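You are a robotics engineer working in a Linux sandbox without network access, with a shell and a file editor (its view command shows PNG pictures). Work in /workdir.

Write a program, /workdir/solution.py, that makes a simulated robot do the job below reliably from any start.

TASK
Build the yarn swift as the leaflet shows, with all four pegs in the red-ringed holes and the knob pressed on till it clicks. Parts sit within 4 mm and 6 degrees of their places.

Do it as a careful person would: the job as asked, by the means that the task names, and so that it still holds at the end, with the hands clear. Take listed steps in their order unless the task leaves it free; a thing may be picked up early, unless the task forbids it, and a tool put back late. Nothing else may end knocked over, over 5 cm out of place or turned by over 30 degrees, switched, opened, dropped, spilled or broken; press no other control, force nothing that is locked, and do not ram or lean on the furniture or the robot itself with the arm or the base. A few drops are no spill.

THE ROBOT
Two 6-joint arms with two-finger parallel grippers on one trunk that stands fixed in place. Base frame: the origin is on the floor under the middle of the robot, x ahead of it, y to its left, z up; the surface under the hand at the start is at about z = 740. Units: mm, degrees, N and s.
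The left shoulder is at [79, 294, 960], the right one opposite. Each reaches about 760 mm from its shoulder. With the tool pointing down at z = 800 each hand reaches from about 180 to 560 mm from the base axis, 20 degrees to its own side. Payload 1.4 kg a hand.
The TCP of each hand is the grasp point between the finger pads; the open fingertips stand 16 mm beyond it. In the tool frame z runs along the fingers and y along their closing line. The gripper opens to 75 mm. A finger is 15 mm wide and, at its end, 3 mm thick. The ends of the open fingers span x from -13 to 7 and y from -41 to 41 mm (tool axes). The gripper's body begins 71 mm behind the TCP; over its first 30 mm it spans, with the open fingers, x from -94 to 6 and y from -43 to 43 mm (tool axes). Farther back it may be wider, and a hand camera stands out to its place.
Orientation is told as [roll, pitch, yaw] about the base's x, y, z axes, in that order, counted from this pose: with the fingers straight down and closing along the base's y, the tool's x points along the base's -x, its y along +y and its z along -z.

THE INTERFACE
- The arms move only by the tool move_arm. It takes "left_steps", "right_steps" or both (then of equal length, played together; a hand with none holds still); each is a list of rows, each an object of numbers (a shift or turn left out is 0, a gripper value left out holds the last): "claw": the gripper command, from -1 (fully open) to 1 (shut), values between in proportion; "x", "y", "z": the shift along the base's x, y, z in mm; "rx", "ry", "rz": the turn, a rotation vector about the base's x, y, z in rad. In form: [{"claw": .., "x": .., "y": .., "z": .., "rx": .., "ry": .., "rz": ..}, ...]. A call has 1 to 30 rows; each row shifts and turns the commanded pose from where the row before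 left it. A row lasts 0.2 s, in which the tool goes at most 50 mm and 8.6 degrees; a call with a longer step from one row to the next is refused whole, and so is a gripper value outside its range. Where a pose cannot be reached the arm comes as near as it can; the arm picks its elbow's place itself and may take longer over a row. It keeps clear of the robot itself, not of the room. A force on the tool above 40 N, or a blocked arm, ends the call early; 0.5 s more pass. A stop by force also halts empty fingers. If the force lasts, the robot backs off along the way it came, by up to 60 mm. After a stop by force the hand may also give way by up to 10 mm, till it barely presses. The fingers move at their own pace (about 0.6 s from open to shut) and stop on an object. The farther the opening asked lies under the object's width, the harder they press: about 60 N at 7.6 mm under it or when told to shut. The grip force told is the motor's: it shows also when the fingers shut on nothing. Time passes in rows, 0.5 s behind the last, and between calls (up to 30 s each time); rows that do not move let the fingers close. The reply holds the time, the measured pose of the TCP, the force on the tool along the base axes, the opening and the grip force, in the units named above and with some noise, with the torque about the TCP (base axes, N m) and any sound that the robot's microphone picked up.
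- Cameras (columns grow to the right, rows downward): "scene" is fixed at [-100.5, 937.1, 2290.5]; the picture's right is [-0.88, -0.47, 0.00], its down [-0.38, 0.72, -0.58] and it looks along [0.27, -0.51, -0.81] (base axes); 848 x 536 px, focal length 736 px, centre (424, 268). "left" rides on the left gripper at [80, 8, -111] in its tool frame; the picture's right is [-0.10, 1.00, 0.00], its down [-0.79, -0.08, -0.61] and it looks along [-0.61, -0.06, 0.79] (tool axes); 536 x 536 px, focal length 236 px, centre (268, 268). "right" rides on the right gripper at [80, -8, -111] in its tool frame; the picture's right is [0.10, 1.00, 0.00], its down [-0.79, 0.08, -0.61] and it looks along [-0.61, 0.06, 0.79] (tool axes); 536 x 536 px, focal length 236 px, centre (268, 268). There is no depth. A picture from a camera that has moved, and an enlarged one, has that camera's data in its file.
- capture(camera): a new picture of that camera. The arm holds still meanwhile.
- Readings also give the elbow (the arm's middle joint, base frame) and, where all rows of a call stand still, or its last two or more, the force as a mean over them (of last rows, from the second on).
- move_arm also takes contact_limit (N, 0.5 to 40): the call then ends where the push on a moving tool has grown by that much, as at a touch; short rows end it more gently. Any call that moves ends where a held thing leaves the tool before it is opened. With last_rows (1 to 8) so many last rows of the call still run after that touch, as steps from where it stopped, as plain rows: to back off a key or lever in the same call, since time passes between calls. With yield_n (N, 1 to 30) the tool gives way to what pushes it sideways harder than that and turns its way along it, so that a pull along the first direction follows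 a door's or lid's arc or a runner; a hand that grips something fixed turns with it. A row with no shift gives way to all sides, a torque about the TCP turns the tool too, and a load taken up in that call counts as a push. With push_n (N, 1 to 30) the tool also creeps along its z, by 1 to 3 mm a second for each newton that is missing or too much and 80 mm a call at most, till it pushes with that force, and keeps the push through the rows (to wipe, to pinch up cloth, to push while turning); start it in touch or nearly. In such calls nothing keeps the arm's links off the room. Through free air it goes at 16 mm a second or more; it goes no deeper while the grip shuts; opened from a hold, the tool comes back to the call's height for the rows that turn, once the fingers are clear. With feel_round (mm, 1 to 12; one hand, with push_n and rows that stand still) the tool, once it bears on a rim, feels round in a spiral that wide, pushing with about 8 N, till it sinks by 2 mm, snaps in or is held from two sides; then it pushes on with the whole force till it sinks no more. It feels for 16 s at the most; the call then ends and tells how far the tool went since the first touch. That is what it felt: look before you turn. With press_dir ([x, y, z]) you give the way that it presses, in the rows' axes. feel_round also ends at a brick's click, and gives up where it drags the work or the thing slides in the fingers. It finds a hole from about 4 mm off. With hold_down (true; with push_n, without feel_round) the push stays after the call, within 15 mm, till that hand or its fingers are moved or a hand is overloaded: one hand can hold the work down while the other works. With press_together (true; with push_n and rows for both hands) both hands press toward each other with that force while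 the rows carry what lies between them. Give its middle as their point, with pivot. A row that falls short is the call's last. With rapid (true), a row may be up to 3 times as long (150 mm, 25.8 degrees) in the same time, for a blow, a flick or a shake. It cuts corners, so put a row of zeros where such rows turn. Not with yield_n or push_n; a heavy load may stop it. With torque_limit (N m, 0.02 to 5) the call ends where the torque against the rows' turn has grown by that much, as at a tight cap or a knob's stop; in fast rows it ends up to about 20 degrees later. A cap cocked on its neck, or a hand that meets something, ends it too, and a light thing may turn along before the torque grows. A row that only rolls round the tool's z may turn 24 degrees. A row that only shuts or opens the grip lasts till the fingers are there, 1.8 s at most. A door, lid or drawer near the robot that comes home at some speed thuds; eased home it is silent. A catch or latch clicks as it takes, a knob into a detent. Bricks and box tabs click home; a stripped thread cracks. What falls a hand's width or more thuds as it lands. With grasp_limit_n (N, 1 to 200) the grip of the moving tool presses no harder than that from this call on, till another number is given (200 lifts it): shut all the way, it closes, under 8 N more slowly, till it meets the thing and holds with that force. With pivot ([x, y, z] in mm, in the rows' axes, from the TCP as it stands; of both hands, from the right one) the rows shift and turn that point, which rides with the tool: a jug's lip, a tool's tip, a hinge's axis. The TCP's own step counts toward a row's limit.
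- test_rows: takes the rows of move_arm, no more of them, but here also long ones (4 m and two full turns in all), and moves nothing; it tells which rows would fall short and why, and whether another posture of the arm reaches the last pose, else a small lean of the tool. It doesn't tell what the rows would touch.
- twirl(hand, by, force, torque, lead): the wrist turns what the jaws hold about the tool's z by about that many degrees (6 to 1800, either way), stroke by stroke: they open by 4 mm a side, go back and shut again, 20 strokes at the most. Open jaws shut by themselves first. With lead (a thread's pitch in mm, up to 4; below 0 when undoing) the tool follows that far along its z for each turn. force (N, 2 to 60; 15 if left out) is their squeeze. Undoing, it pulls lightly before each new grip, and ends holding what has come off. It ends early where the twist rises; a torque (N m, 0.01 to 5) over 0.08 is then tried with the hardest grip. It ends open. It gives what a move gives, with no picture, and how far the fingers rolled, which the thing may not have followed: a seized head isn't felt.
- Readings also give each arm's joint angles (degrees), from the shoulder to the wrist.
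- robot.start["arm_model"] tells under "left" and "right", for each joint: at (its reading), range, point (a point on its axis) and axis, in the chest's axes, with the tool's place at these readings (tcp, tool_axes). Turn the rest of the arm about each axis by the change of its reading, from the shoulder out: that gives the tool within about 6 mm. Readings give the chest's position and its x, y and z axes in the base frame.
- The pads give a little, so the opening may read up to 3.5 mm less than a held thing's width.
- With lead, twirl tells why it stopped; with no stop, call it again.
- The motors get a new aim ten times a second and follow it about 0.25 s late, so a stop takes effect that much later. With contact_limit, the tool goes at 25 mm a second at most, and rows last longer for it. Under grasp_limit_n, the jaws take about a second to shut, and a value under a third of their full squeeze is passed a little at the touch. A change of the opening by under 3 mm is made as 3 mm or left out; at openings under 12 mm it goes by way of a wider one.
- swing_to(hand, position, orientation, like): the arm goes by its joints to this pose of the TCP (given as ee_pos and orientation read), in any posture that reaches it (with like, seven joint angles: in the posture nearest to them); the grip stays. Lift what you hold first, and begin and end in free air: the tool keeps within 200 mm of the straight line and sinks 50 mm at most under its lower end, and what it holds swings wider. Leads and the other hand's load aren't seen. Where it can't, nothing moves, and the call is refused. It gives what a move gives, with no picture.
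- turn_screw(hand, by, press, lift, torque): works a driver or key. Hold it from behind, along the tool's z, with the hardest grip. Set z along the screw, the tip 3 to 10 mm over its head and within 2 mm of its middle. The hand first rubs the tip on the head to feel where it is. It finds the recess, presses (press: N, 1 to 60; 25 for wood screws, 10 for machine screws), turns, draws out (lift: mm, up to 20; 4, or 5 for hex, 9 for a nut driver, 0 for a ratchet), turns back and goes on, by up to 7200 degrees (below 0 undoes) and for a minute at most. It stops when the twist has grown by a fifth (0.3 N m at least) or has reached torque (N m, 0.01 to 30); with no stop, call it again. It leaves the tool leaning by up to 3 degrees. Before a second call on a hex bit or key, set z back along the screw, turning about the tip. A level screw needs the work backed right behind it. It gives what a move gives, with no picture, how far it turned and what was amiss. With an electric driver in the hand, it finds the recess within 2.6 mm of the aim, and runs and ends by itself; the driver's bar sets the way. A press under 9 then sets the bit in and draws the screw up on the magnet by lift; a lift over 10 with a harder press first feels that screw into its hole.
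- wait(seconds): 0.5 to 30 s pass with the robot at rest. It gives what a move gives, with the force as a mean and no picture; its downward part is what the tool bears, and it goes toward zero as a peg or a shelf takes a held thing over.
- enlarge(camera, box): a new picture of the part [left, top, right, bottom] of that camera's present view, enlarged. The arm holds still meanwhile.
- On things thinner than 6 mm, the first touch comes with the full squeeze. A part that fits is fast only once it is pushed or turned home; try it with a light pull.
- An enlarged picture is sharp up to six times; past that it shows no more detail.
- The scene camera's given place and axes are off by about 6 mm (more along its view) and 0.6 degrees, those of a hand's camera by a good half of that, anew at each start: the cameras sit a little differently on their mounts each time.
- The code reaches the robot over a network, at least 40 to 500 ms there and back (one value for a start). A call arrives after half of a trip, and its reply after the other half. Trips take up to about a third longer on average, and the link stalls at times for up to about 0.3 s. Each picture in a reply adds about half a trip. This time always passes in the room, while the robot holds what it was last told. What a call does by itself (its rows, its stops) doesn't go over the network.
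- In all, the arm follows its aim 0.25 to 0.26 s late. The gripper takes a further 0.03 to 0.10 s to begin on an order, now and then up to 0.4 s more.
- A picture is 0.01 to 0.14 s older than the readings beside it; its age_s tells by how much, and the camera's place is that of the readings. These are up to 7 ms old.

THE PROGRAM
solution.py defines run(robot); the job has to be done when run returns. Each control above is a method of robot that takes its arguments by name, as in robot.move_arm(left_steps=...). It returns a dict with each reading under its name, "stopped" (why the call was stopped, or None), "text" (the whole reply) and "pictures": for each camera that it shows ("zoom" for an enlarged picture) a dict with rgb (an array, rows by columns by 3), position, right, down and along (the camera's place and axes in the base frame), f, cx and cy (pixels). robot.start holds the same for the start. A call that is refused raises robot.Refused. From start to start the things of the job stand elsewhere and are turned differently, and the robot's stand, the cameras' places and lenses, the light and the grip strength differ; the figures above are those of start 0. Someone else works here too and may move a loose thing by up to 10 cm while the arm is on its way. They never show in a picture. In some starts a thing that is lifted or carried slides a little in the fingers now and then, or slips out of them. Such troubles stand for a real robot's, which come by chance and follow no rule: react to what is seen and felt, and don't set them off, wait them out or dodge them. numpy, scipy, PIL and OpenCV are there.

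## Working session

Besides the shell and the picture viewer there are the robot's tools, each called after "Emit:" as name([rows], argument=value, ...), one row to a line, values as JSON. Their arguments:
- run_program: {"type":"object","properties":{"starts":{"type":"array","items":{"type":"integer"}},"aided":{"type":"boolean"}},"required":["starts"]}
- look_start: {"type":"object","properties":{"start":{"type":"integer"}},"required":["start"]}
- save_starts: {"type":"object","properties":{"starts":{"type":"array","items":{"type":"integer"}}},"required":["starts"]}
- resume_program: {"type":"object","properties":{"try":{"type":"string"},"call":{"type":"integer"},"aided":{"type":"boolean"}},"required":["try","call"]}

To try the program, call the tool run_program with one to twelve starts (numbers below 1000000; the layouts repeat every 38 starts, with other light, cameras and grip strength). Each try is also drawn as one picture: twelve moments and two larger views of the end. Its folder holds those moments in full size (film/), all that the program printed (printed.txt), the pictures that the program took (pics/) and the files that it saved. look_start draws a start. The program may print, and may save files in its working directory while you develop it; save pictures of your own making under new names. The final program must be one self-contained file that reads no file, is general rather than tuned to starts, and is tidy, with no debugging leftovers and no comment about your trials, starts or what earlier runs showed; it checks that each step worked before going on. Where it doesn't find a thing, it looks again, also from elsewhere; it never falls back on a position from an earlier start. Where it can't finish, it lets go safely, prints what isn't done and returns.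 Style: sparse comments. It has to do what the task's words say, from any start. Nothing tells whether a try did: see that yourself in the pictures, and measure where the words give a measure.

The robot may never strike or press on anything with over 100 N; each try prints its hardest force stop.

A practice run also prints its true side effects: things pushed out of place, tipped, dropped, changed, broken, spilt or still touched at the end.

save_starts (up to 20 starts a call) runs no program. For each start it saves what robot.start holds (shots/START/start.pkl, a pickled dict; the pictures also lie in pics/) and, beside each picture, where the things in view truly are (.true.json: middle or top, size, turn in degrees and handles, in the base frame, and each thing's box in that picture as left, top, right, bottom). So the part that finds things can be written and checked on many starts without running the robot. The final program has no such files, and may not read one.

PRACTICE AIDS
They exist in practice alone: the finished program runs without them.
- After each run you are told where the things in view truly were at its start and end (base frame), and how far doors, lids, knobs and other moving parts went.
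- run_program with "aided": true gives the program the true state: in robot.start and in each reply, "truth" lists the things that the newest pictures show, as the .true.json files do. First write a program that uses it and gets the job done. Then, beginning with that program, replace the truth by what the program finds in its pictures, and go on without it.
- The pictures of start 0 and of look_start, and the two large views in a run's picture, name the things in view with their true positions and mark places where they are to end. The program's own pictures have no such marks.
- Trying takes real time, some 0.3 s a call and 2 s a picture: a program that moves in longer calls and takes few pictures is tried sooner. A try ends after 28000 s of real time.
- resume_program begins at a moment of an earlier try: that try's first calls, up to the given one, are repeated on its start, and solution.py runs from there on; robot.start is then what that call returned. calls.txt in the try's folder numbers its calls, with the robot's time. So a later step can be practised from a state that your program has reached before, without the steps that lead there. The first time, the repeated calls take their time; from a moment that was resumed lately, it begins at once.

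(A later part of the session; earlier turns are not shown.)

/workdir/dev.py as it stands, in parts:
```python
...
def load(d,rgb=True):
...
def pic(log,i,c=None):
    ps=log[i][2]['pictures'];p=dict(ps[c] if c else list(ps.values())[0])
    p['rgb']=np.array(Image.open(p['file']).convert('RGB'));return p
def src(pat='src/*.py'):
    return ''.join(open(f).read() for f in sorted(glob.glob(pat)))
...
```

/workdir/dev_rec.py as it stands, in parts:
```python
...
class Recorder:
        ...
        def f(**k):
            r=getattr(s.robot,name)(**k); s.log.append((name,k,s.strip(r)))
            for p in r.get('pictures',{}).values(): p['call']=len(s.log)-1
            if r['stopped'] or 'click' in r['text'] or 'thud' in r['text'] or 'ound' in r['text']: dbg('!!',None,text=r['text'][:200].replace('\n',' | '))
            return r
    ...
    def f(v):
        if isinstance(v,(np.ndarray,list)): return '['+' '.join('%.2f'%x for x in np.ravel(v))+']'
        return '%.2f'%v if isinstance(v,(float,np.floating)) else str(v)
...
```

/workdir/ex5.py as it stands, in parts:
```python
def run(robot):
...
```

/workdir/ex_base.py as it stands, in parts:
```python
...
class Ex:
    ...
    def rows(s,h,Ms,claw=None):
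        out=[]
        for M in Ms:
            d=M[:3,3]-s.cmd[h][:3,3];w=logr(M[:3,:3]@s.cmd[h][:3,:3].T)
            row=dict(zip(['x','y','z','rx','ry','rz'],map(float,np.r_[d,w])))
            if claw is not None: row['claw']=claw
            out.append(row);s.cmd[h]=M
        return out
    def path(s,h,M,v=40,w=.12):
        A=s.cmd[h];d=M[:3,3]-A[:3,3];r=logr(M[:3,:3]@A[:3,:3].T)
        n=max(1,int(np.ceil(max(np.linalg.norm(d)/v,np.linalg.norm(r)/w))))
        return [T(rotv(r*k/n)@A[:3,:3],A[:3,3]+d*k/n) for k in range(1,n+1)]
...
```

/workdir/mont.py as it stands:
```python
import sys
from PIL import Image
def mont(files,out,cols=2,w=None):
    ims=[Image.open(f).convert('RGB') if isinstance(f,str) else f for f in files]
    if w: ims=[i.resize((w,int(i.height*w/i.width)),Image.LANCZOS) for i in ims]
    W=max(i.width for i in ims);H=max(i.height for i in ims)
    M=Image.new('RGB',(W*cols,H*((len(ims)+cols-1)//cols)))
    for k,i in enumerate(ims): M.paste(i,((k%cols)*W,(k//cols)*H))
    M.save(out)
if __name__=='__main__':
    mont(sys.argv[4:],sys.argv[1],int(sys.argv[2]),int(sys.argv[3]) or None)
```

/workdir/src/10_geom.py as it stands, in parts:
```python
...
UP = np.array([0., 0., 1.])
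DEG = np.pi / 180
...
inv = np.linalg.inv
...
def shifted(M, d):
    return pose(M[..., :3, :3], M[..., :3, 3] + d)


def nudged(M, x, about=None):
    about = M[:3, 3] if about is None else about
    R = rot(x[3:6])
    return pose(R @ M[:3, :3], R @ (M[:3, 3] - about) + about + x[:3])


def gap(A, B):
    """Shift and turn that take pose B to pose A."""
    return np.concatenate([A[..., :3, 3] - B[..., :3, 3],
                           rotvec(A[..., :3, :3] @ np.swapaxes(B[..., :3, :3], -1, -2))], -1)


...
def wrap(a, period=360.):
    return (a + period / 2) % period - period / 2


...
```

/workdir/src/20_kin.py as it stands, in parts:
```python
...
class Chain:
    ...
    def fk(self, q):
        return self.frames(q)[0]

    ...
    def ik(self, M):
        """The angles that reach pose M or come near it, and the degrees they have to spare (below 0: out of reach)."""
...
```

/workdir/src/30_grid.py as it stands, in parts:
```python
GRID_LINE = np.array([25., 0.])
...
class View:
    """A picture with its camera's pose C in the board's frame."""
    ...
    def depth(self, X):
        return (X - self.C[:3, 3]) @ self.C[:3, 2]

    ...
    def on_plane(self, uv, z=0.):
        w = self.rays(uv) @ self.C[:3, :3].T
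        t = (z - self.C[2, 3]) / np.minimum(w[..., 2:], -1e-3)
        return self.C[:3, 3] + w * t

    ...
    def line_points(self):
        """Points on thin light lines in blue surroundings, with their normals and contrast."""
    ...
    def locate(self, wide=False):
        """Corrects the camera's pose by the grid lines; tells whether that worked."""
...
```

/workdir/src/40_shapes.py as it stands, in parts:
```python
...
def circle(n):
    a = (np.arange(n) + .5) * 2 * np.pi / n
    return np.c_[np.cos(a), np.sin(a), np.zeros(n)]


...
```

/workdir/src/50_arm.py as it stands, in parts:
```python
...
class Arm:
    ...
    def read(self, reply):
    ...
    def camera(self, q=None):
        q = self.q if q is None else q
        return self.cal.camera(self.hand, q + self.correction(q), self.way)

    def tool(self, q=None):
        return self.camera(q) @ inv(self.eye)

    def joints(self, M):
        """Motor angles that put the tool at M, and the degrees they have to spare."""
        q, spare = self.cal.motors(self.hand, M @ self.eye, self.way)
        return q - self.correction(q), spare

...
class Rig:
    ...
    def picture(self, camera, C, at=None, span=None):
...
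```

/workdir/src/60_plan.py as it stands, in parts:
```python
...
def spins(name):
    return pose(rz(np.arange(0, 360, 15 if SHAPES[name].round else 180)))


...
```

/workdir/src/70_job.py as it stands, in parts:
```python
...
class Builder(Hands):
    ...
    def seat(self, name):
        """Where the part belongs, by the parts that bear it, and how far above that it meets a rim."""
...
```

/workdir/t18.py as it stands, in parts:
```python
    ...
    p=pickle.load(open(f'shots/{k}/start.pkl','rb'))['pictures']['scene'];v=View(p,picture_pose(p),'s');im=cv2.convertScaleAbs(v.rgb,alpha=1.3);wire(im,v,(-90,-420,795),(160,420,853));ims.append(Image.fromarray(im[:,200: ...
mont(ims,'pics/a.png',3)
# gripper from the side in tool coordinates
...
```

```bash
cd /workdir && cat >> dev.py <<'EOF'
def show(log,notes,calls,out='pics/a.png',cols=3,size=500,tag=None,crop=False):
    ims=[]
    for c in calls:
        im=pic(log,c)['rgb'];s=size/im.shape[1];lo=np.zeros(2)
        ms=[n['marks'] for n in notes if 'marks' in n and n['marks'][0]==c and (tag is None or tag in n['tag'])]
        if crop and ms:
            uv=ms[0][1];mid=(uv.min(0)+uv.max(0))/2;h=np.ptp(uv,axis=0).max()/2+15;lo=np.maximum(mid-h,0).astype(int);im=im[lo[1]:lo[1]+int(2*h),lo[0]:lo[0]+int(2*h)];s=size/max(im.shape[:2])
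        im=cv2.resize(im,None,fx=s,fy=s,interpolation=cv2.INTER_CUBIC)
        for _,uv,w in ms:
            for p,k in zip((uv-lo)*s-.5,w): cv2.circle(im,tuple(int(x) for x in p*16),14,(0,255,0) if k>.5 else (255,0,255),-1,cv2.LINE_AA,4)
        cv2.putText(im,str(c),(4,18),0,.6,(255,255,0),2);ims.append(Image.fromarray(im))
    mont(ims,out,cols)
EOF
cat > sh.py <<'EOF'
from dev import *
import argparse
p=argparse.ArgumentParser();p.add_argument('d');p.add_argument('calls',nargs='*',type=int);p.add_argument('-t');p.add_argument('-c',action='store_true');p.add_argument('-s',type=int,default=500);p.add_argument('-n',type=int,default=3)
a=p.parse_args();log,notes=load('runs/'+a.d);show(log,notes,a.calls,tag=a.t,crop=a.c,size=a.s,cols=a.n)
EOF
python sh.py 011_start2 84 86 196 207 225 234; tail -5 runs/011_start2/calls.txt | cut -c1-300; tail -4 runs/011_start3/dbg.txt; tail -12 runs/011_start1/dbg.txt | cut -c1-200; python - <<'EOF'
import sys;sys.path.insert(0,'/workdir')
from dev import *
log,notes=load('/workdir/runs/011_start3');print(log[-1][2]['text'][:900])
EOF
```

```text
230 429.2 s move_arm
231 431.1 s move_arm
232 431.4 s enlarge
233 433.5 s move_arm
234 433.8 s enlarge
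128 lowered miss=[-0.01 0.18 0.98 -0.19 -0.08 -0.10]
132 built upper foot v132 sup 0.83/332 moved=[0.18 0.95 0.46 -0.08 0.16 -0.01] z=0.46 tilt=0.18
132 take spindle hand=right cost=0.32
135 EXC e=Failed('the right arm stopped short: out of reach')
314 held spindle v314 sup 0.67/127 moved=[0.04 0.02 -0.01 -0.05 -0.01 0.00] slid=[0.52 0.01 -0.23 -0.05 0.18 0.00] s2=0.67
314 lowered miss=[0.14 -0.04 -1.68 0.08 -0.07 -0.12]
318 stand v318 sup 0.82/494 moved=[-0.08 -0.05 0.04 0.01 -0.01 0.00]
318 built spindle v318 sup 0.71/219 moved=[0.41 0.40 -1.39 0.10 -0.11 -0.00] z=3.65 tilt=0.16
318 take riser hand=left cost=3.63
321 loose riser v321 sup 0.71/532 moved=[0.37 0.48 0.18 -0.14 -0.05 -0.09]
321 hover err=[-5.52 -1.93 48.92 -0.83 1.66 0.08]
324 loose riser v324 sup 0.70/1119 moved=[0.01 -0.03 -0.05 -0.03 -0.02 -1.61]
324 at grip miss=[-0.03 -0.23 0.80 -0.31 -0.01 -1.22]
325 shut opening=40.60
326 gripped v326 sup 0.69/531 moved=[-0.09 -0.18 -0.00 -0.13 -0.01 0.02] grip=[0.95 -0.01 18.15]
327 EXC e=Failed('the hand cannot bring the riser to its place')
time: 222.5
left_ee_pos: [256.4, 500.1, 975.5]
left_orientation: [1.7, -2.1, 36.4]
left_contact_force: [3.8, 3.8, 1.1]
left_wrist_torque: [0.04, 0.01, -0.06]
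left_opening: 50.5
left_gripper_force: 0.0
left_joint angles: [-43.5, 9.2, 0.0, 95.4, 73.2, 91.4, -7.2]
left_elbow: [105.0, 343.0, 1220.9]
right_ee_pos: [479.3, -333.7, 930.8]
right_orientation: [0.4, 1.8, -7.3]
right_contact_force: [-9.2, 0.7, -2.7]
right_wrist_torque: [0.08, -0.02, 0.06]
right_opening: 26.5
right_gripper_force: 0.1
right_joint angles: [-5.0, 50.3, 0.0, 44.1, 87.3, 89.5, 2.3]
right_elbow: [281.9, -319.1, 1129.1]
right hand out of reach, approached as far as the arm can: row 15 (row 15: joint 4 at its end (1 is at the shoulder); short by 11.0 mm and 1.0 degrees)
right joints allow a turn about the tool's z of: [120.0, -120.0]
chest position: [-0.1, -0.0, 959.9]
chest axes: [[1.0, 0.0, 0.0], [0.0, 1.0, 0.0], [0.0, 0.
```

View /workdir/pics/a.png

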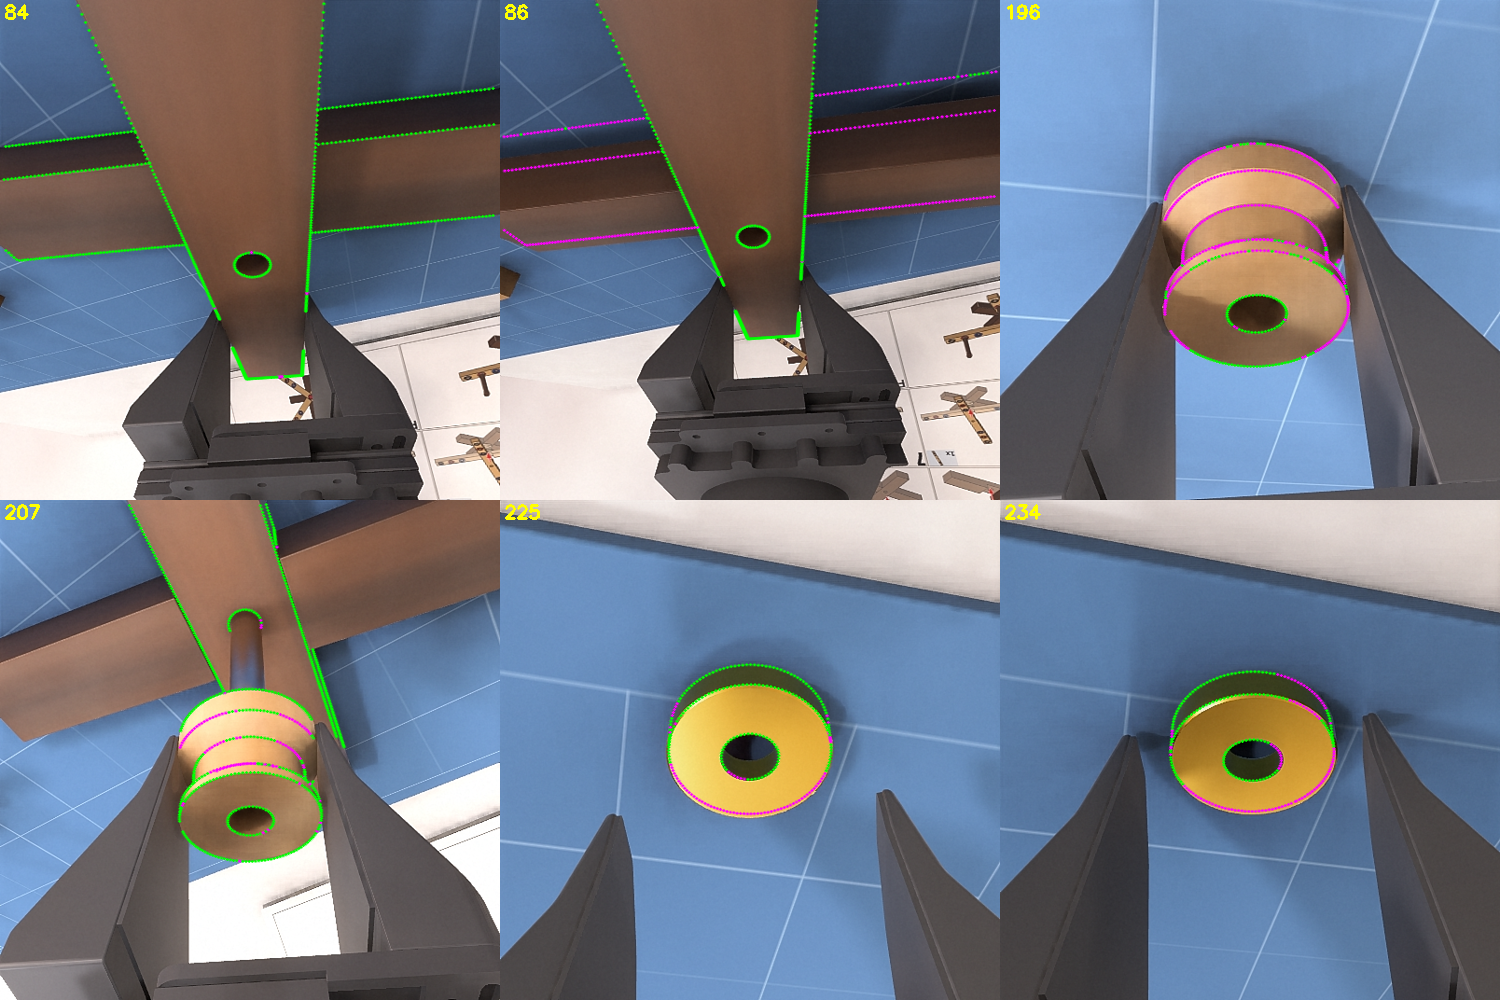

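```bash
cd /workdir && cat > t23.py <<'EOF'
from dev import *
exec(src('src/[1-7]*.py'))
d=sys.argv[1];log,notes=load('runs/'+d)
seen=set()
for n in notes:
    if 'view' in n and n['view'][0] not in seen and n['view'][2] is not None:
        c,C,info,_=n['view'];seen.add(c);cov=inv(info);p=pic(log,c)
        X=C[:3,3]+C[:3,2]*150;G=np.c_[np.eye(3),-np.array([[0,-1,0],[1,0,0],[0,0,0]])*0];L=X-C[:3,3];G=np.c_[np.eye(3),np.cross(np.eye(3),L).T]
        print(c,n['tag'][:12],int(p['f']),np.sqrt(np.diag(G@cov@G.T)),np.sqrt(np.diag(cov))[3:]/DEG)
EOF
python t23.py 011_start2 | sed -n 8,48p; ls -l --time-style=full-iso runs/011_start2/pics | sed -n '2p;20p;60p'; python - <<'EOF'
import sys;sys.path.insert(0,'/workdir')
from dev import *
log,notes=load('/workdir/runs/011_start1')
t=np.array([r['time'] for _,_,r in log]);rows=np.array([max([len(v) for k,v in a.items() if 'steps' in k]+[0]) for _,a,_ in log])
ex=np.diff(t)-rows[1:]*.2-.5*(rows[1:]>0);print(rows.sum()*.2,(rows>0).sum()*.5,ex.sum(),np.sort(ex)[-12:],np.median(ex),(rows==0).sum())
EOF
```

```text
19 survey 235 [0.24 0.18 0.12] [0.04 0.06 0.01]
23 loose knob 903 [0.04 0.04 0.04] [0.04 0.03 0.01]
26 loose knob 743 [0.01 0.02 0.03] [0.04 0.03 0.01]
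28 gripped 735 [0.01 0.02 0.03] [0.03 0.03 0.01]
32 held knob 439 [0.02 0.02 0.03] [0.02 0.02 0.01]
34 held knob 535 [0.01 0.02 0.02] [0.02 0.02 0.01]
38 loose knob 451 [0.02 0.03 0.03] [0.02 0.02 0.01]
42 loose lower  461 [0.03 0.04 0.03] [0.03 0.02 0.01]
46 loose lower  374 [0.01 0.02 0.02] [0.02 0.02 0.01]
49 loose lower  359 [0.01 0.02 0.02] [0.02 0.02 0.01]
53 loose lower  361 [0.01 0.02 0.02] [0.02 0.02 0.01]
58 gripped 363 [0.01 0.02 0.02] [0.02 0.02 0.01]
62 held lower f 374 [0.02 0.02 0.02] [0.02 0.02 0.01]
64 held lower f 461 [0.03 0.02 0.04] [0.04 0.06 0.01]
66 held lower f 461 [0.03 0.02 0.04] [0.04 0.06 0.01]
70 loose lower  415 [0.03 0.02 0.02] [0.02 0.02 0.01]
76 loose upper  378 [0.03 0.02 0.02] [0.02 0.02 0.01]
78 loose upper  309 [0.03 0.02 0.03] [0.03 0.03 0.01]
80 gripped 306 [0.03 0.02 0.03] [0.03 0.02 0.01]
84 held upper f 311 [0.03 0.03 0.02] [0.01 0.02 0.02]
86 held upper f 278 [0.03 0.03 0.03] [0.01 0.02 0.01]
100 held upper f 274 [0.03 0.03 0.02] [0.01 0.02 0.02]
111 held upper f 278 [0.03 0.03 0.02] [0.01 0.02 0.02]
120 held upper f 278 [0.03 0.03 0.02] [0.01 0.02 0.02]
131 held upper f 279 [0.03 0.03 0.02] [0.01 0.02 0.02]
136 held upper f 277 [0.03 0.03 0.02] [0.01 0.02 0.02]
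139 held upper f 273 [0.02 0.03 0.03] [0.01 0.02 0.01]
141 held upper f 385 [0.03 0.02 0.05] [0.01 0.04 0.02]
145 built upper  325 [0.03 0.03 0.02] [0.01 0.02 0.01]
150 loose spindl 761 [0.07 0.06 0.09] [0.02 0.04 0.01]
153 loose spindl 585 [0.03 0.04 0.07] [0.02 0.03 0.01]
157 loose spindl 585 [0.03 0.04 0.07] [0.02 0.03 0.01]
159 gripped 579 [0.03 0.03 0.07] [0.02 0.03 0.01]
163 held spindle 735 [0.05 0.06 0.05] [0.03 0.03 0.01]
165 held spindle 672 [0.04 0.05 0.05] [0.03 0.02 0.01]
174 held spindle 672 [0.04 0.05 0.05] [0.03 0.02 0.01]
176 held spindle 672 [0.04 0.05 0.05] [0.03 0.02 0.01]
178 held spindle 651 [0.04 0.04 0.04] [0.03 0.02 0.01]
180 held spindle 658 [0.03 0.03 0.05] [0.03 0.02 0.01]
184 stand 710 [0.05 0.06 0.05] [0.03 0.02 0.01]
188 loose riser 890 [0.03 0.04 0.04] [0.02 0.02 0.01]
-rw-r--r-- 1 agent agent    197 1970-01-01 00:00:00.000000000 +0000 000_left.json
-rw-r--r-- 1 agent agent    197 1970-01-01 00:00:00.000000000 +0000 022_right.json
-rw-r--r-- 1 agent agent    192 1970-01-01 00:00:00.000000000 +0000 107_zoom.jsonTraceback (most recent call last):
  File "<stdin>", line 4, in <module>
KeyError: 'time'
```

```bash
cd /workdir && cat >> dev.py <<'EOF'
def restore(G,d,call,log=None,notes=None):
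    """job as at the last note before this call, arms read at the call"""
    if log is None: log,notes=load('runs/'+d)
    class R: pass
    r=R();r.start=log[0][2];j=G['Builder'](G['Rig'](r,G['flat'](430,20,746)));n=[n for n in notes if n['call']<call and 'state' in n][-1]
    j.things=dict(n['things']);j.done,j.middle,j.rig.cal.x,arms=n['state']
    for h,a in j.rig.arms.items():
        a.q,a.aim,a.edges,a.eye,a.holds,a.grip=arms[h][:6]
        for i in range(max(n['call']-8,0),call+1):
            if h+'_ee_pos' in log[i][2]: a.read(log[i][2])
    return j
EOF
cat > t24.py <<'EOF'
from dev import *
exec(src('src/[1-7]*.py'))
d=sys.argv[1];log,notes=load('runs/'+d);ims=[]
print(log[5][2].keys())
for c in map(int,sys.argv[2:]):
    j=restore(globals(),d,c,log,notes);h=log[c][1]['camera'];a=j.rig.arms[h];v=View(pic(log,c),a.camera(),h)
    C=[n['view'][1] for n in notes if 'view' in n and n['view'][0]==c][0]
    print(c,v.picture.get('age_s'),gap(C,v.C)*[1,1,1,57,57,57]);uv,n,ht=v.line_points();print(v.locate(),gap(v.C,C)*[1,1,1,57,57,57])
    im=cv2.resize(v.rgb,None,fx=1.3,fy=1.3);X=v.on_plane(uv);r=np.abs(wrap(X[:,:2]-GRID_LINE,50)).min(1)
    for p,e in zip(uv*1.3-.5,r): cv2.circle(im,tuple(int(x) for x in p*16),12,(0,255,0) if e<.3 else (255,0,255),-1,cv2.LINE_AA,4)
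    ims.append(Image.fromarray(im))
mont(ims,'pics/a.png',2)
EOF
python t24.py 011_start2 86 100 196 234
```

```text
dict_keys(['stopped', 'text', 'time', 'left_ee_pos', 'left_orientation', 'left_contact_force', 'left_wrist_torque', 'left_opening', 'left_gripper_force', 'left_joint angles', 'left_elbow', 'right_ee_pos', 'right_orientation', 'right_contact_force', 'right_wrist_torque', 'right_opening', 'right_gripper_force', 'right_joint angles', 'right_elbow', "left joints allow a turn about the tool's z of", 'chest position', 'chest axes', 'truth', 'pictures'])
86 0.021 [ 0.4  -1.12  0.13  0.06 -0.01  0.35]
True [ 0.  0. -0. -0.  0. -0.]
100 0.047 [0.57 0.08 0.   0.07 0.15 0.3 ]
True [ 0.  0. -0. -0.  0. -0.]
196 0.023 [0.43 0.05 0.62 0.4  0.12 0.06]
True [ 0.01  0.01 -0.   -0.    0.   -0.  ]
234 0.036 [ 0.22 -0.18  0.23  0.12  0.17 -0.08]
True [-0.   -0.   -0.01 -0.   -0.    0.  ]
```

View /workdir/pics/a.png

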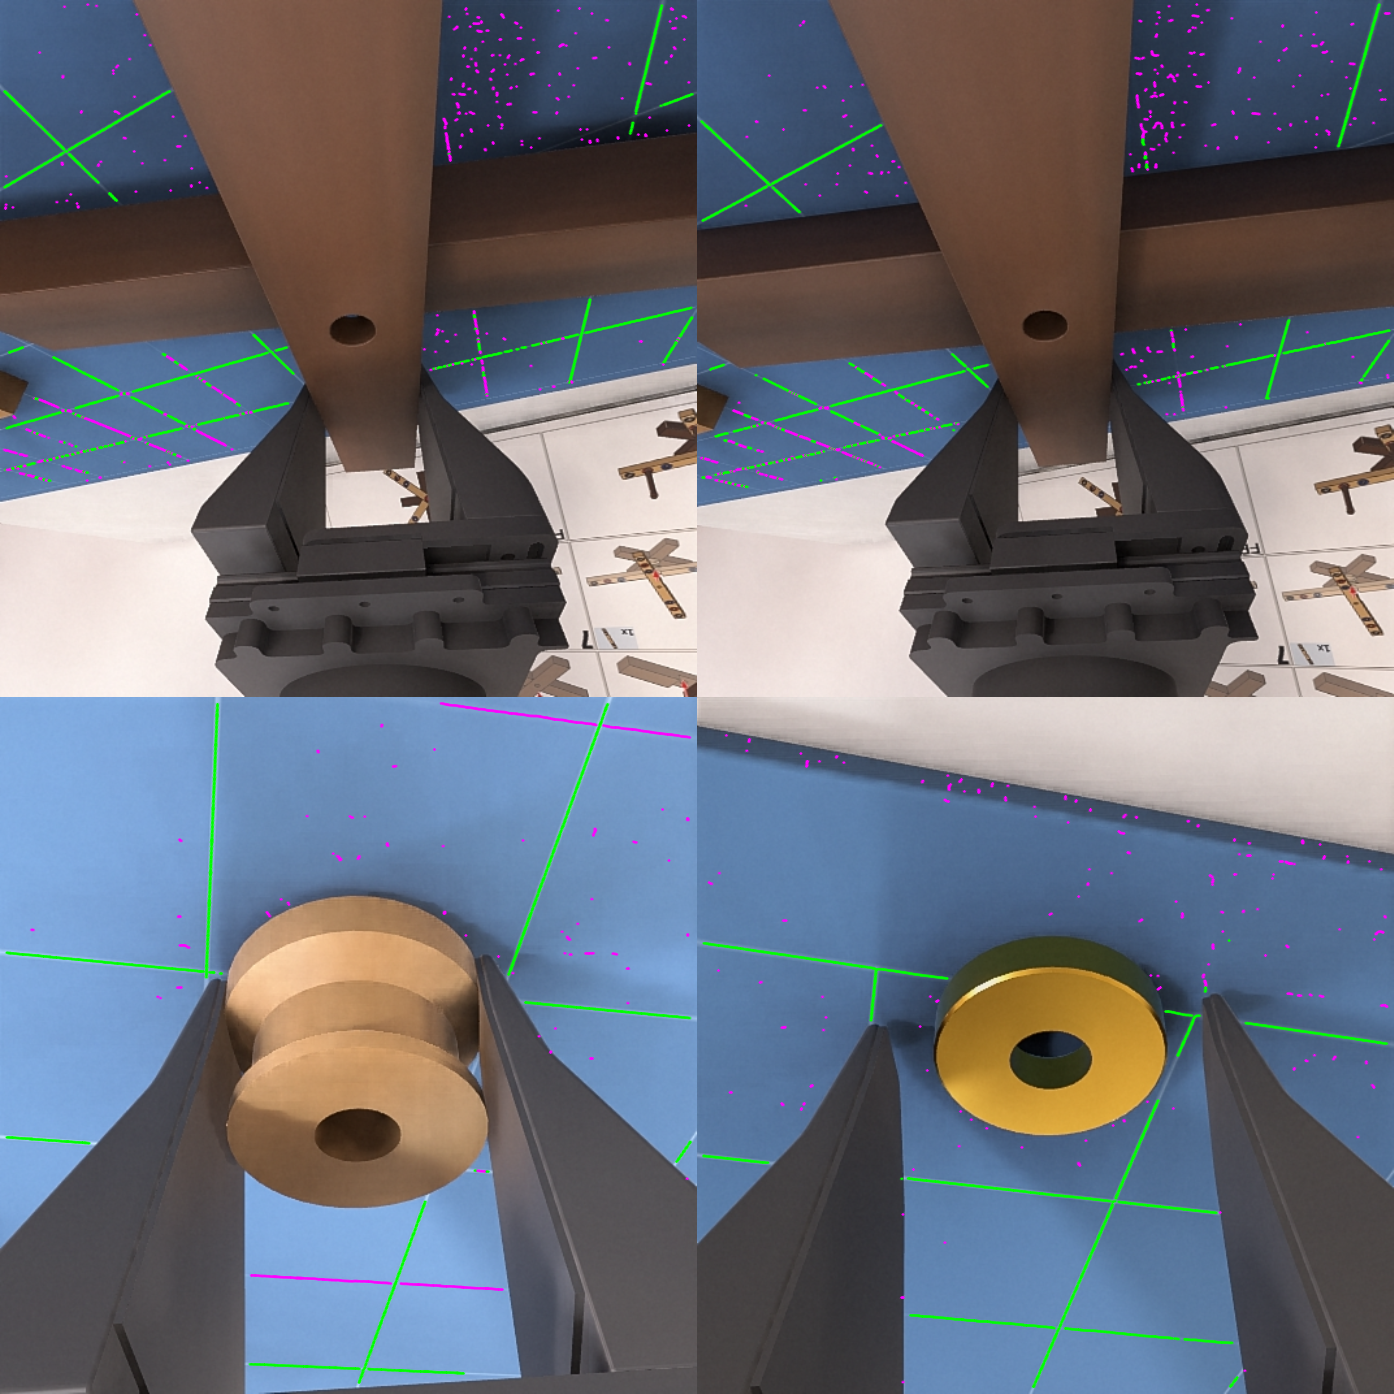

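```bash
cd /workdir && cat > t25.py <<'EOF'
from dev import *
exec(src('src/[1-7]*.py'))
from collections import defaultdict
for d in sys.argv[1:]:
    log,notes=load('runs/'+d);mid=notes[-1]['state'][1];seen=set();R=defaultdict(list);W=defaultdict(list)
    for n in notes:
        if 'view' in n and n['view'][0] not in seen and n['view'][2] is not None:
            c,C,info,_=n['view'];seen.add(c);v=View(pic(log,c),C,'')
            if v.f>480: continue
            uv,nn,ht=v.line_points();X=v.on_plane(uv)-mid;run=np.abs(v.on_plane(uv+nn[:,::-1]*[-1,1])-mid-X)[:,:2];ax=run.argmin(1)
            x=X[np.arange(len(X)),ax]-GRID_LINE[ax];k=np.round(x/50).astype(int);r=x-50*k;ok=(run.min(1)<.3*run.max(1))&(np.abs(r)<1.2)&(v.depth(X+mid)<330)&(ht>.04)
            for a in(0,1):
                for i in set(k[ok&(ax==a)]):
                    m=ok&(ax==a)&(k==i)
                    if m.sum()>25: R[a,i].append(np.median(r[m]));W[a,i].append(np.median(ht[m]))
    print(d,mid)
    for a in(0,1): print(' '.join('%d:%.2f(%.2f,%d)'%(i*50+GRID_LINE[a],np.median(R[b,i]),np.std(R[b,i]),len(R[b,i])) for b,i in sorted(R) if b==a))
EOF
python t25.py 011_start1 011_start2 011_start3
```

```text
011_start1 [0. 0. 0.]
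-175:0.02(0.10,9) -125:-0.04(0.06,5) -75:0.00(0.04,45) -25:0.00(0.05,9) 25:-0.03(0.04,49) 75:-0.04(0.08,50) 125:-0.04(0.15,46) 175:0.02(0.01,4)
-450:-0.13(0.06,2) -350:0.23(0.09,4) -300:-0.64(0.29,4) -200:0.23(0.12,39) -150:-0.06(0.12,37) -100:0.58(0.19,10) -50:0.01(0.10,11) 0:-0.03(0.14,43) 50:0.50(0.08,3) 100:0.10(0.16,46) 150:-0.60(0.20,21) 250:0.09(0.17,7) 300:-0.31(0.16,7) 350:0.29(0.01,3) 400:0.01(0.04,5) 450:-0.21(0.00,1)
011_start2 [ -50. -100.    0.]
-175:0.05(0.04,3) -75:0.00(0.08,15) -25:-0.00(0.05,32) 25:-0.01(0.04,15) 75:0.01(0.06,30) 125:0.02(0.05,21) 175:0.02(0.07,15)
-450:-0.13(0.00,2) -350:0.14(0.04,3) -300:-0.29(0.33,4) -200:0.29(0.16,18) -150:-0.16(0.06,17) -50:0.06(0.15,27) 0:-0.27(0.15,14) 50:0.35(0.10,12) 100:0.01(0.08,19) 150:-0.21(0.18,17) 200:0.10(0.03,2) 250:0.11(0.06,7) 300:-0.45(0.34,6) 350:0.43(0.00,2) 400:0.04(0.04,6) 450:-0.26(0.10,4)
011_start3 [50. -0.  0.]
-175:0.02(0.07,14) -125:0.00(0.01,12) -75:-0.01(0.03,20) -25:-0.02(0.05,24) 25:-0.02(0.09,6) 75:0.06(0.04,12) 125:0.00(0.03,6) 175:0.07(0.02,4)
-450:-0.01(0.11,5) -400:0.56(0.01,3) -350:0.08(0.27,7) -300:-0.21(0.19,7) -250:0.53(0.01,3) -200:0.14(0.22,9) -150:-0.29(0.23,12) -50:0.03(0.14,14) 0:-0.13(0.20,14) 100:0.20(0.20,6) 150:-0.22(0.23,3) 250:0.13(0.29,3) 300:-0.20(0.01,2) 400:0.14(0.00,1) 450:-0.16(0.00,1)
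```

```bash
cd /workdir && cat > t26.py <<'EOF'
from dev import *
exec(src('src/[1-7]*.py'))
log,notes=load('runs/011_start3');j=restore(globals(),'',135,log,notes);a=j.rig.arms['right'];ch=a.chain
print(ch.low/DEG,ch.high/DEG,ch.links,np.angle(ch.links[2]/ch.links[1])/DEG)
M=ch.fk(a.aim)
for c in range(133,136):
    n,k,r=log[c];print(c,n,list(k),len(list(k.values())[0]))
    for i,row in enumerate(k.get('right_steps',[])):
        M=nudged(M,np.array([row[x] for x in('x','y','z','rx','ry','rz')]));q,s=ch.ik(M)
        if c==135 and i>8: print(i+1,M[:3,3],q/DEG,s.round(1))
log,notes=load('runs/011_start1')
t=np.array([r.get('time',np.nan) for _,_,r in log]);rows=np.array([max([len(v) for k,v in a.items() if 'steps' in k]+[0]) for _,a,_ in log])
t=np.array([0]+[float(l.split()[1]) for l in open('runs/011_start1/calls.txt') if l[0].isdigit()])[-len(log):]
ex=np.diff(t)-rows[1:]*.2-.5*(rows[1:]>0);print(rows.sum()*.2,(rows>0).sum()*.5,ex.sum(),np.sort(ex)[-12:],np.median(ex),(rows==0).sum())
j=restore(globals(),'',328,log,notes);a=j.rig.arms['left'];a.holds='riser';a.grip=inv(a.tool())@shifted(notes[-2]['M'],UP*28)
goal,rim=j.seat('riser');P=goal@spins('riser')@inv(a.grip);print(a.joints(P)[1],a.joints(shifted(P,UP*45))[1]);print(a.grip)
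EOF
python t26.py
```

```text
[-148.  -88.    2.  -88.    2. -118.] [173. 118. 175.  88. 178. 118.] [ 20.01+959.9j   -0.04+263.96j -60.01+245.06j   0.09 +73.94j] 13.752616127448782
133 move_arm ['left_steps'] 3
134 move_arm ['left_steps'] 30
135 move_arm ['right_steps'] 21
10 [ 422.61 -423.52  959.58] [-18.71  38.68  57.74  85.49  90.03  -0.66] 2.5
11 [ 440.47 -403.94  952.77] [-15.28  42.21  53.38  86.45  90.03   0.21] 1.5
12 [ 455.92 -383.43  945.54] [-11.99  45.6   49.2   87.37  90.03   1.03] 0.6
13 [ 468.74 -362.81  938.18] [-8.91 48.77 45.28 88.   90.04  1.8 ] -0.2
14 [ 478.97 -342.86  930.96] [-6.08 51.67 41.69 88.   90.04  2.51] -1.0
15 [ 486.86 -324.13  924.08] [-3.54 54.29 38.46 88.   90.04  3.15] -1.7
16 [ 492.76 -306.97  917.71] [-1.28 56.61 35.59 88.   90.04  3.72] -2.4
17 [ 497.07 -291.48  911.88] [ 0.71 58.67 33.05 88.   90.04  4.22] -2.9
18 [ 498.72 -277.56  899.09] [ 2.48 60.48 32.72 88.   90.04  4.66] -2.3
19 [ 497.75 -277.61  893.94] [ 2.48 57.91 38.66 86.22 90.04  4.66] 1.8
20 [ 499.01 -277.6   888.57] [ 2.47 56.14 42.99 82.57 90.04  4.65] 5.4
21 [ 499.01 -277.6   888.57] [ 2.47 56.14 42.99 82.57 90.04  4.65] 5.4
313.6 130.0 133.60000000000005 [0.8 0.8 0.8 0.8 0.8 0.8 0.8 0.8 0.9 1.2 1.3 6.3] 0.30000000000001137 68Traceback (most recent call last):
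  File "/workdir/t26.py", line 15, in <module>
    j=restore(globals(),'',328,log,notes);a=j.rig.arms['left'];a.holds='riser';a.grip=inv(a.tool())@shifted(notes[-2]['M'],UP*28)
  File "/workdir/dev.py", line 49, in restore
    if h+'_ee_pos' in log[i][2]: a.read(log[i][2])
                      ~~~^^^
IndexError: list index out of range
```

```bash
cd /workdir && sed -i 's/328/327/' t26.py && python t26.py | tail -12; grep -E 'trim|hover|SUNK|held|stand' runs/011_start1/dbg.txt | cut -c1-75 | sed -n '/held spindle/,$p' | head -120 | awk '{printf "%s; ", $0} NR%2==0 {print ""}'
```

```text
16 [ 492.76 -306.97  917.71] [-1.28 56.61 35.59 88.   90.04  3.72] -2.4
17 [ 497.07 -291.48  911.88] [ 0.71 58.67 33.05 88.   90.04  4.22] -2.9
18 [ 498.72 -277.56  899.09] [ 2.48 60.48 32.72 88.   90.04  4.66] -2.3
19 [ 497.75 -277.61  893.94] [ 2.48 57.91 38.66 86.22 90.04  4.66] 1.8
20 [ 499.01 -277.6   888.57] [ 2.47 56.14 42.99 82.57 90.04  4.65] 5.4
21 [ 499.01 -277.6   888.57] [ 2.47 56.14 42.99 82.57 90.04  4.65] 5.4
313.6 130.0 133.60000000000005 [0.8 0.8 0.8 0.8 0.8 0.8 0.8 0.8 0.9 1.2 1.3 6.3] 0.30000000000001137 68
[ 41.45  37.94  33.95  22.45   7.12  -6.5  -21.58 -36.5  -51.31 -57.93 -43.11 -28.15 -13.     2.33  17.78  33.25  37.53  41.13  44.03  46.07  47.13  47.18  46.2   44.26] [ 33.54  30.04  26.04  21.78   7.2   -6.41 -21.49 -36.42 -51.22 -58.01 -43.19 -28.23 -13.09   2.24  17.69  25.5   29.58  33.18  36.09  38.14  39.21  39.27  38.29  36.35]
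[[ 0.02 -0.97 -0.22  4.86]
 [-1.   -0.02  0.01 -0.52]
 [-0.01  0.22 -0.97 17.33]
 [ 0.    0.    0.    1.  ]]
284 held spindle v284 sup 0.69/220 moved=[0.66 0.04 0.14 -0.09 0.51 -0.00] ; 284 stand v284 sup 0.83/527 moved=[-0.23 0.25 0.28 0.17 0.08 -0.05]; 
286 held spindle v286 sup 0.66/203 moved=[0.11 0.02 0.02 -0.00 0.08 0.00] s; 286 stand v286 sup 0.83/996 moved=[0.06 0.03 -0.09 -0.01 -0.02 -0.00]; 
286 hover error=[2.89 2.12 0.00] height=-0.60 tilt=0.78; 287 hover error=[0.76 0.13 0.00] height=3.84 tilt=0.08; 
287 trim error=[0.76 0.13 0.00] height=3.84; 288 trim error=[-2.35 -2.25 0.00] height=3.66; 
289 trim error=[1.21 0.65 0.00] height=4.03; 290 trim error=[0.73 0.13 0.00] height=3.87; 
291 trim error=[0.16 0.75 0.00] height=3.95; 292 trim error=[0.27 -0.01 0.00] height=3.84; 
293 held spindle v293 sup 0.71/204 moved=[0.15 0.00 0.01 -0.02 0.11 0.00] s; 293 stand v293 sup 0.82/1554 moved=[-0.02 0.01 -0.05 -0.01 -0.04 -0.01]; 
293 hover error=[0.87 0.75 0.00] height=4.91 tilt=0.21; 294 hover error=[-0.20 -0.09 0.00] height=-1.15 tilt=0.18; 
295 hover error=[1.09 1.31 0.00] height=0.61 tilt=0.47; 296 hover error=[-1.05 -0.59 0.00] height=2.20 tilt=0.17; 
296 trim error=[-1.05 -0.59 0.00] height=2.20; 297 trim error=[-1.77 -1.45 0.00] height=2.30; 
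298 trim error=[1.73 1.88 0.00] height=2.77; 299 trim error=[0.93 1.11 0.00] height=2.54; 
300 trim error=[1.84 1.95 0.00] height=2.82; 301 trim error=[-1.49 -0.71 0.00] height=2.58; 
302 trim error=[-1.60 -0.75 0.00] height=2.60; 303 trim error=[-0.49 0.31 0.00] height=2.74; 
305 held spindle v305 sup 0.69/203 moved=[0.07 0.00 0.00 0.01 0.03 0.00] sl; 305 stand v305 sup 0.82/1557 moved=[-0.07 -0.02 -0.01 0.00 -0.01 0.00]; 
305 hover error=[-0.34 -1.21 0.00] height=2.41 tilt=0.11; 305 trim error=[-0.34 -1.21 0.00] height=2.41; 
306 trim error=[-0.54 -1.12 0.00] height=2.31; 307 trim error=[-0.19 -0.29 0.00] height=2.50; 
308 held spindle v308 sup 0.70/203 moved=[0.02 -0.01 -0.00 0.00 0.02 -0.00]; 308 stand v308 sup 0.83/1570 moved=[-0.07 -0.03 0.00 -0.01 -0.01 0.00]; 
308 hover error=[-0.78 -0.42 0.00] height=2.46 tilt=0.14; 308 trim error=[-0.78 -0.42 0.00] height=2.46; 
309 trim error=[-0.38 -0.04 0.00] height=2.45; 310 held spindle v310 sup 0.71/203 moved=[0.02 0.00 -0.01 -0.00 0.01 0.00] ; 
310 stand v310 sup 0.83/1567 moved=[-0.06 -0.03 0.01 -0.00 0.00 0.01]; 310 hover error=[-0.31 0.03 0.00] height=2.58 tilt=0.16; 
310 trim error=[-0.31 0.03 0.00] height=2.58; 312 held spindle v312 sup 0.65/158 moved=[0.03 0.08 -0.01 -0.05 0.02 0.00] ; 
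312 stand v312 sup 0.82/516 moved=[-0.30 -0.16 0.14 0.05 0.01 0.03]; 312 SUNK spindle attempt=0 depth=8.53 miss=[0.14 -0.08 10.47 -0.32 0.26 -0.; 
314 held spindle v314 sup 0.67/127 moved=[0.04 0.02 -0.01 -0.05 -0.01 0.00]; 318 stand v318 sup 0.82/494 moved=[-0.08 -0.05 0.04 0.01 -0.01 0.00]; 
321 hover err=[-5.52 -1.93 48.92 -0.83 1.66 0.08]; 
```

```bash
cd /workdir && cat > t27.py <<'EOF'
from dev import *
exec(src('src/[1-7]*.py'))
log,notes=load('runs/'+sys.argv[1]);h=sys.argv[2];c0,c1=map(int,sys.argv[3:5])
j=restore(globals(),'',c0+1,log,notes);n=[n for n in notes if n['call']<=c0 and 'state' in n][-1];a=j.rig.arms[h];a.q,aim=n['state'][3][h][:2];M=a.chain.fk(aim);q0=a.q.copy()
for c in range(n['call']+1,c1):
    nm,k,r=log[c]
    if h+'_steps' not in k: continue
    A=[]
    for row in k[h+'_steps']:
        M=nudged(M,np.array([row[x] for x in('x','y','z','rx','ry','rz')]));A.append(a.chain.ik(M)[0])
    b=a.q;a.read(r);A=(np.array(A)-q0)/DEG
    e=[n for n in notes if n['call']<=c and 'state' in n][-1]['state'][3][h][2]/DEG
    print(c,' | '.join('%5.2f>%5.2f cmd %5.2f..%5.2f e %.2f %.2f'%((b-q0)[i]/DEG,(a.q-q0)[i]/DEG,A[0,i],A[-1,i],e[0,i],e[1,i]) for i in (3,4)),' others',((a.q-b)/DEG)[[0,1,2,5]])
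EOF
python t27.py 011_start1 right 284 312;  python t27.py 011_start2 right 163 178
```

```text
285  0.00>-5.37 cmd -1.22..-5.65 e -0.47 0.69 |  0.00> 0.30 cmd  0.20.. 0.82 e -0.51 0.69  others [-0.05 -0.59  5.54 -0.02]
287 -5.37>-4.96 cmd -6.19..-4.43 e -0.45 0.64 |  0.30> 0.28 cmd  0.39.. 0.39 e -0.51 0.69  others [-0.   -0.03 -1.14 -0.  ]
288 -4.96>-5.59 cmd -3.88..-5.53 e -0.16 0.81 |  0.28> 0.36 cmd -0.68.. 1.07 e -0.50 0.70  others [-0.01  0.04 -0.1  -0.  ]
289 -5.59>-4.81 cmd -4.93..-4.21 e -0.24 0.70 |  0.36> 0.29 cmd  0.46.. 0.46 e -0.50 0.70  others [-0.01 -0.02  0.08 -0.  ]
290 -4.81>-4.96 cmd -3.67..-5.29 e -0.28 0.67 |  0.29> 0.27 cmd -0.66.. 1.06 e -0.47 0.75  others [-0.06 -0.01  0.03  0.02]
291 -4.96>-4.96 cmd -3.85..-5.36 e -0.34 0.63 |  0.27> 0.51 cmd -0.65.. 1.12 e -0.52 0.67  others [ 0.01 -0.01 -0.    0.01]
292 -4.96>-5.05 cmd -3.89..-5.42 e -0.35 0.62 |  0.51> 0.28 cmd  1.63..-0.12 e -0.45 0.72  others [-0.04 -0.    0.01 -0.02]
294 -5.05>-6.48 cmd -5.26..-6.09 e 0.06 0.89 |  0.28> 0.32 cmd  0.41.. 0.41 e -0.45 0.72  others [-0.03  0.03  1.39  0.03]
295 -6.48>-5.87 cmd -5.72..-4.84 e 0.11 0.97 |  0.32> 0.38 cmd  0.45.. 0.45 e -0.45 0.72  others [ 0.06 -0.09 -0.27 -0.01]
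296 -5.87>-5.96 cmd -5.33..-5.33 e 0.11 0.97 |  0.38> 0.36 cmd  0.51.. 0.51 e -0.45 0.72  others [ 0.07  0.07 -0.53  0.03]
297 -5.96>-6.14 cmd -6.30..-4.79 e 0.25 1.18 |  0.36> 0.30 cmd  1.53..-0.15 e -0.45 0.71  others [-0.03 -0.04 -0.02 -0.01]
298 -6.14>-5.28 cmd -5.10..-4.56 e 0.09 0.93 |  0.30> 0.38 cmd  0.43.. 0.43 e -0.45 0.71  others [-0.03  0.02  0.01 -0.01]
299 -5.28>-5.48 cmd -5.07..-5.64 e -0.05 0.85 |  0.38> 0.38 cmd  1.54..-0.14 e -0.49 0.69  others [-0.06  0.03 -0.01  0.01]
300 -5.48>-5.25 cmd -4.19..-5.78 e -0.31 0.68 |  0.38> 0.39 cmd  0.48.. 0.48 e -0.49 0.69  others [-0.01 -0.03  0.   -0.01]
301 -5.25>-5.96 cmd -5.42..-6.03 e -0.17 0.76 |  0.39> 0.46 cmd  0.49.. 0.49 e -0.49 0.69  others [ 0.04  0.01 -0.08 -0.02]
302 -5.96>-5.97 cmd -6.59..-4.92 e -0.07 0.92 |  0.46> 0.47 cmd  1.60..-0.14 e -0.56 0.65  others [ 0.04  0.   -0.01  0.01]
303 -5.97>-5.72 cmd -6.50..-4.75 e -0.06 0.95 |  0.47> 0.47 cmd  1.57..-0.21 e -0.62 0.61  others [ 0.05 -0.03  0.05 -0.02]
304 -5.72>-5.83 cmd -5.28..-5.28 e -0.06 0.95 |  0.47> 0.17 cmd  1.52..-0.29 e -0.62 0.61  others [-0.09 -0.02  0.01  0.  ]
306 -5.83>-5.88 cmd -6.35..-4.71 e 0.02 1.07 |  0.17> 0.28 cmd -0.82.. 0.99 e -0.51 0.69  others [-0.03 -0.01  0.04  0.09]
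307 -5.88>-5.71 cmd -6.32..-4.62 e 0.03 1.09 |  0.28> 0.41 cmd -0.69.. 1.08 e -0.52 0.68  others [ 0.02  0.   -0.03  0.01]
309 -5.71>-5.61 cmd -6.13..-4.48 e 0.05 1.12 |  0.41> 0.38 cmd  0.49.. 0.49 e -0.52 0.68  others [ 0.07  0.02  0.01 -0.07]
311 -5.61>-7.58 cmd -5.03..-7.53 e 0.05 1.12 |  0.38> 0.28 cmd  0.46.. 0.40 e -0.52 0.68  others [-0.03  0.68  1.54  0.05]
164  0.00>-5.30 cmd -1.13..-5.82 e -0.33 0.86 |  0.00> 0.04 cmd  0.05.. 0.05 e -0.50 0.63  others [-0.55 -0.09  4.12 -0.02]
166 -5.30>-5.97 cmd -4.06..-5.97 e -0.20 0.91 |  0.04> 0.25 cmd -0.91.. 0.93 e -0.47 0.67  others [ 0.04  0.01  0.13 -0.02]
167 -5.97>-6.11 cmd -6.60..-4.75 e -0.05 1.15 |  0.25> 0.59 cmd -0.68.. 1.03 e -0.55 0.54  others [ 0.08 -0.03 -0.04  0.03]
168 -6.11>-4.98 cmd -5.12..-4.49 e -0.29 0.78 |  0.59> 0.40 cmd  1.58..-0.17 e -0.56 0.54  others [ 0.05  0.02  0.02 -0.02]
169 -4.98>-5.49 cmd -5.09..-5.73 e -0.27 0.79 |  0.40> 0.22 cmd  1.39..-0.23 e -0.50 0.58  others [-0.04 -0.03 -0.01  0.02]
170 -5.49>-5.58 cmd -4.24..-5.89 e -0.30 0.77 |  0.22> 0.15 cmd -0.73.. 0.89 e -0.44 0.67  others [ 0.03 -0.    0.02 -0.02]
171 -5.58>-5.63 cmd -4.34..-5.93 e -0.31 0.76 |  0.15> 0.52 cmd -0.74.. 0.98 e -0.51 0.56  others [ 0.05  0.03 -0.04  0.02]
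172 -5.63>-5.59 cmd -5.39..-5.39 e -0.31 0.76 |  0.52> 0.63 cmd  1.52..-0.12 e -0.64 0.48  others [ 0.08  0.02 -0.05 -0.01]
173 -5.59>-5.56 cmd -5.35..-5.35 e -0.31 0.76 |  0.63> 0.63 cmd  1.55..-0.14 e -0.64 0.48  others [0.   0.   0.01 0.  ]
175 -5.56>-5.48 cmd -5.32..-5.32 e -0.31 0.76 |  0.63> 0.22 cmd  1.51..-0.40 e -0.66 0.46  others [-0.08 -0.01 -0.01  0.01]
177 -5.48>-7.05 cmd -5.23..-7.49 e -0.31 0.76 |  0.22> 0.24 cmd  0.12.. 0.12 e -0.66 0.46  others [-0.02  0.5   1.25 -0.01]
```

```bash
cd /workdir && python - <<'EOF'
from dev import *
for d in ('010_start1','010_start2'):
    log,notes=load('runs/'+d)
    for tag in ('A','B','C','C1','C4','D0.08','D0.2','D0.35','E'):
        E=np.array([(n[1]-n[2])*180/np.pi for n in notes if n[0]==tag]);Q=np.array([n[2]*180/np.pi for n in notes if n[0]==tag])
        print(d[-1],tag,'j4',E[:,3],'sd',E.std(0))
EOF
```

```text
1 A j4 [0.11 0.38 0.81 0.31 0.16 0.45 0.46 0.34 0.67 0.39] sd [0.08 0.2  0.29 0.2  0.1  0.08]
1 B j4 [0.43 0.41 0.56 0.29 0.35 0.15 0.5  0.31 0.32 0.01] sd [0.05 0.15 0.25 0.15 0.06 0.12]
1 C j4 [ 0.3  -0.01  0.54  0.4   0.29  0.33 -0.08  0.13  0.16  0.03] sd [0.04 0.02 0.14 0.19 0.11 0.01]
1 C1 j4 [-0.03  0.01 -0.09  0.32  0.05  0.23  0.29  0.15  0.06 -0.01] sd [0.02 0.02 0.13 0.14 0.09 0.01]
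1 C4 j4 [0.4  0.26 0.36 0.23 0.34 0.22 0.21 0.07 0.64 0.13] sd [0.06 0.01 0.04 0.15 0.14 0.03]
1 D0.08 j4 [0.21 0.31 0.4  0.48 0.31 0.39 0.42 0.57] sd [0.09 0.01 0.01 0.11 0.13 0.16]
1 D0.2 j4 [0.69 0.8  0.57 0.6  0.47 0.49 0.5  0.59] sd [0.08 0.01 0.01 0.1  0.1  0.13]
1 D0.35 j4 [0.38 0.62 0.56 0.59 0.79 1.14 1.48 1.81] sd [0.47 0.02 0.06 0.47 0.51 0.4 ]
1 E j4 [ 0.02  0.15 -0.17 -0.02 -0.1   0.22 -0.09 -0.09] sd [0.05 0.09 0.2  0.12 0.03 0.08]
2 A j4 [1.89 1.71 2.09 2.04 1.93 1.29 1.81 1.93 1.78 1.79] sd [0.05 0.19 0.28 0.21 0.1  0.07]
2 B j4 [1.71 1.77 2.14 2.05 1.93 2.09 2.25 1.9  1.99 2.02] sd [0.12 0.2  0.26 0.16 0.08 0.13]
2 C j4 [1.52 1.23 1.23 1.63 1.26 1.15 1.18 1.34 1.48 1.6 ] sd [0.03 0.07 0.15 0.17 0.11 0.12]
2 C1 j4 [1.16 1.23 0.92 0.9  1.26 0.96 1.07 1.02 1.43 1.19] sd [0.07 0.11 0.19 0.16 0.11 0.06]
2 C4 j4 [1.04 1.16 1.15 1.35 1.11 1.35 1.07 1.44 0.97 1.25] sd [0.07 0.07 0.05 0.15 0.15 0.11]
2 D0.08 j4 [1.29 1.35 0.84 0.94 0.95 1.03 1.16 1.27] sd [0.12 0.04 0.07 0.18 0.12 0.18]
2 D0.2 j4 [1.17 1.35 1.47 1.26 1.43 1.53 1.49 1.58] sd [0.14 0.04 0.02 0.13 0.1  0.1 ]
2 D0.35 j4 [1.54 1.56 1.7  1.82 1.6  1.7  1.57 1.83] sd [0.06 0.04 0.05 0.11 0.07 0.12]
2 E j4 [0.17 0.39 0.31 0.11 0.46 0.31 0.2  0.49] sd [0.05 0.09 0.22 0.13 0.03 0.08]
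```

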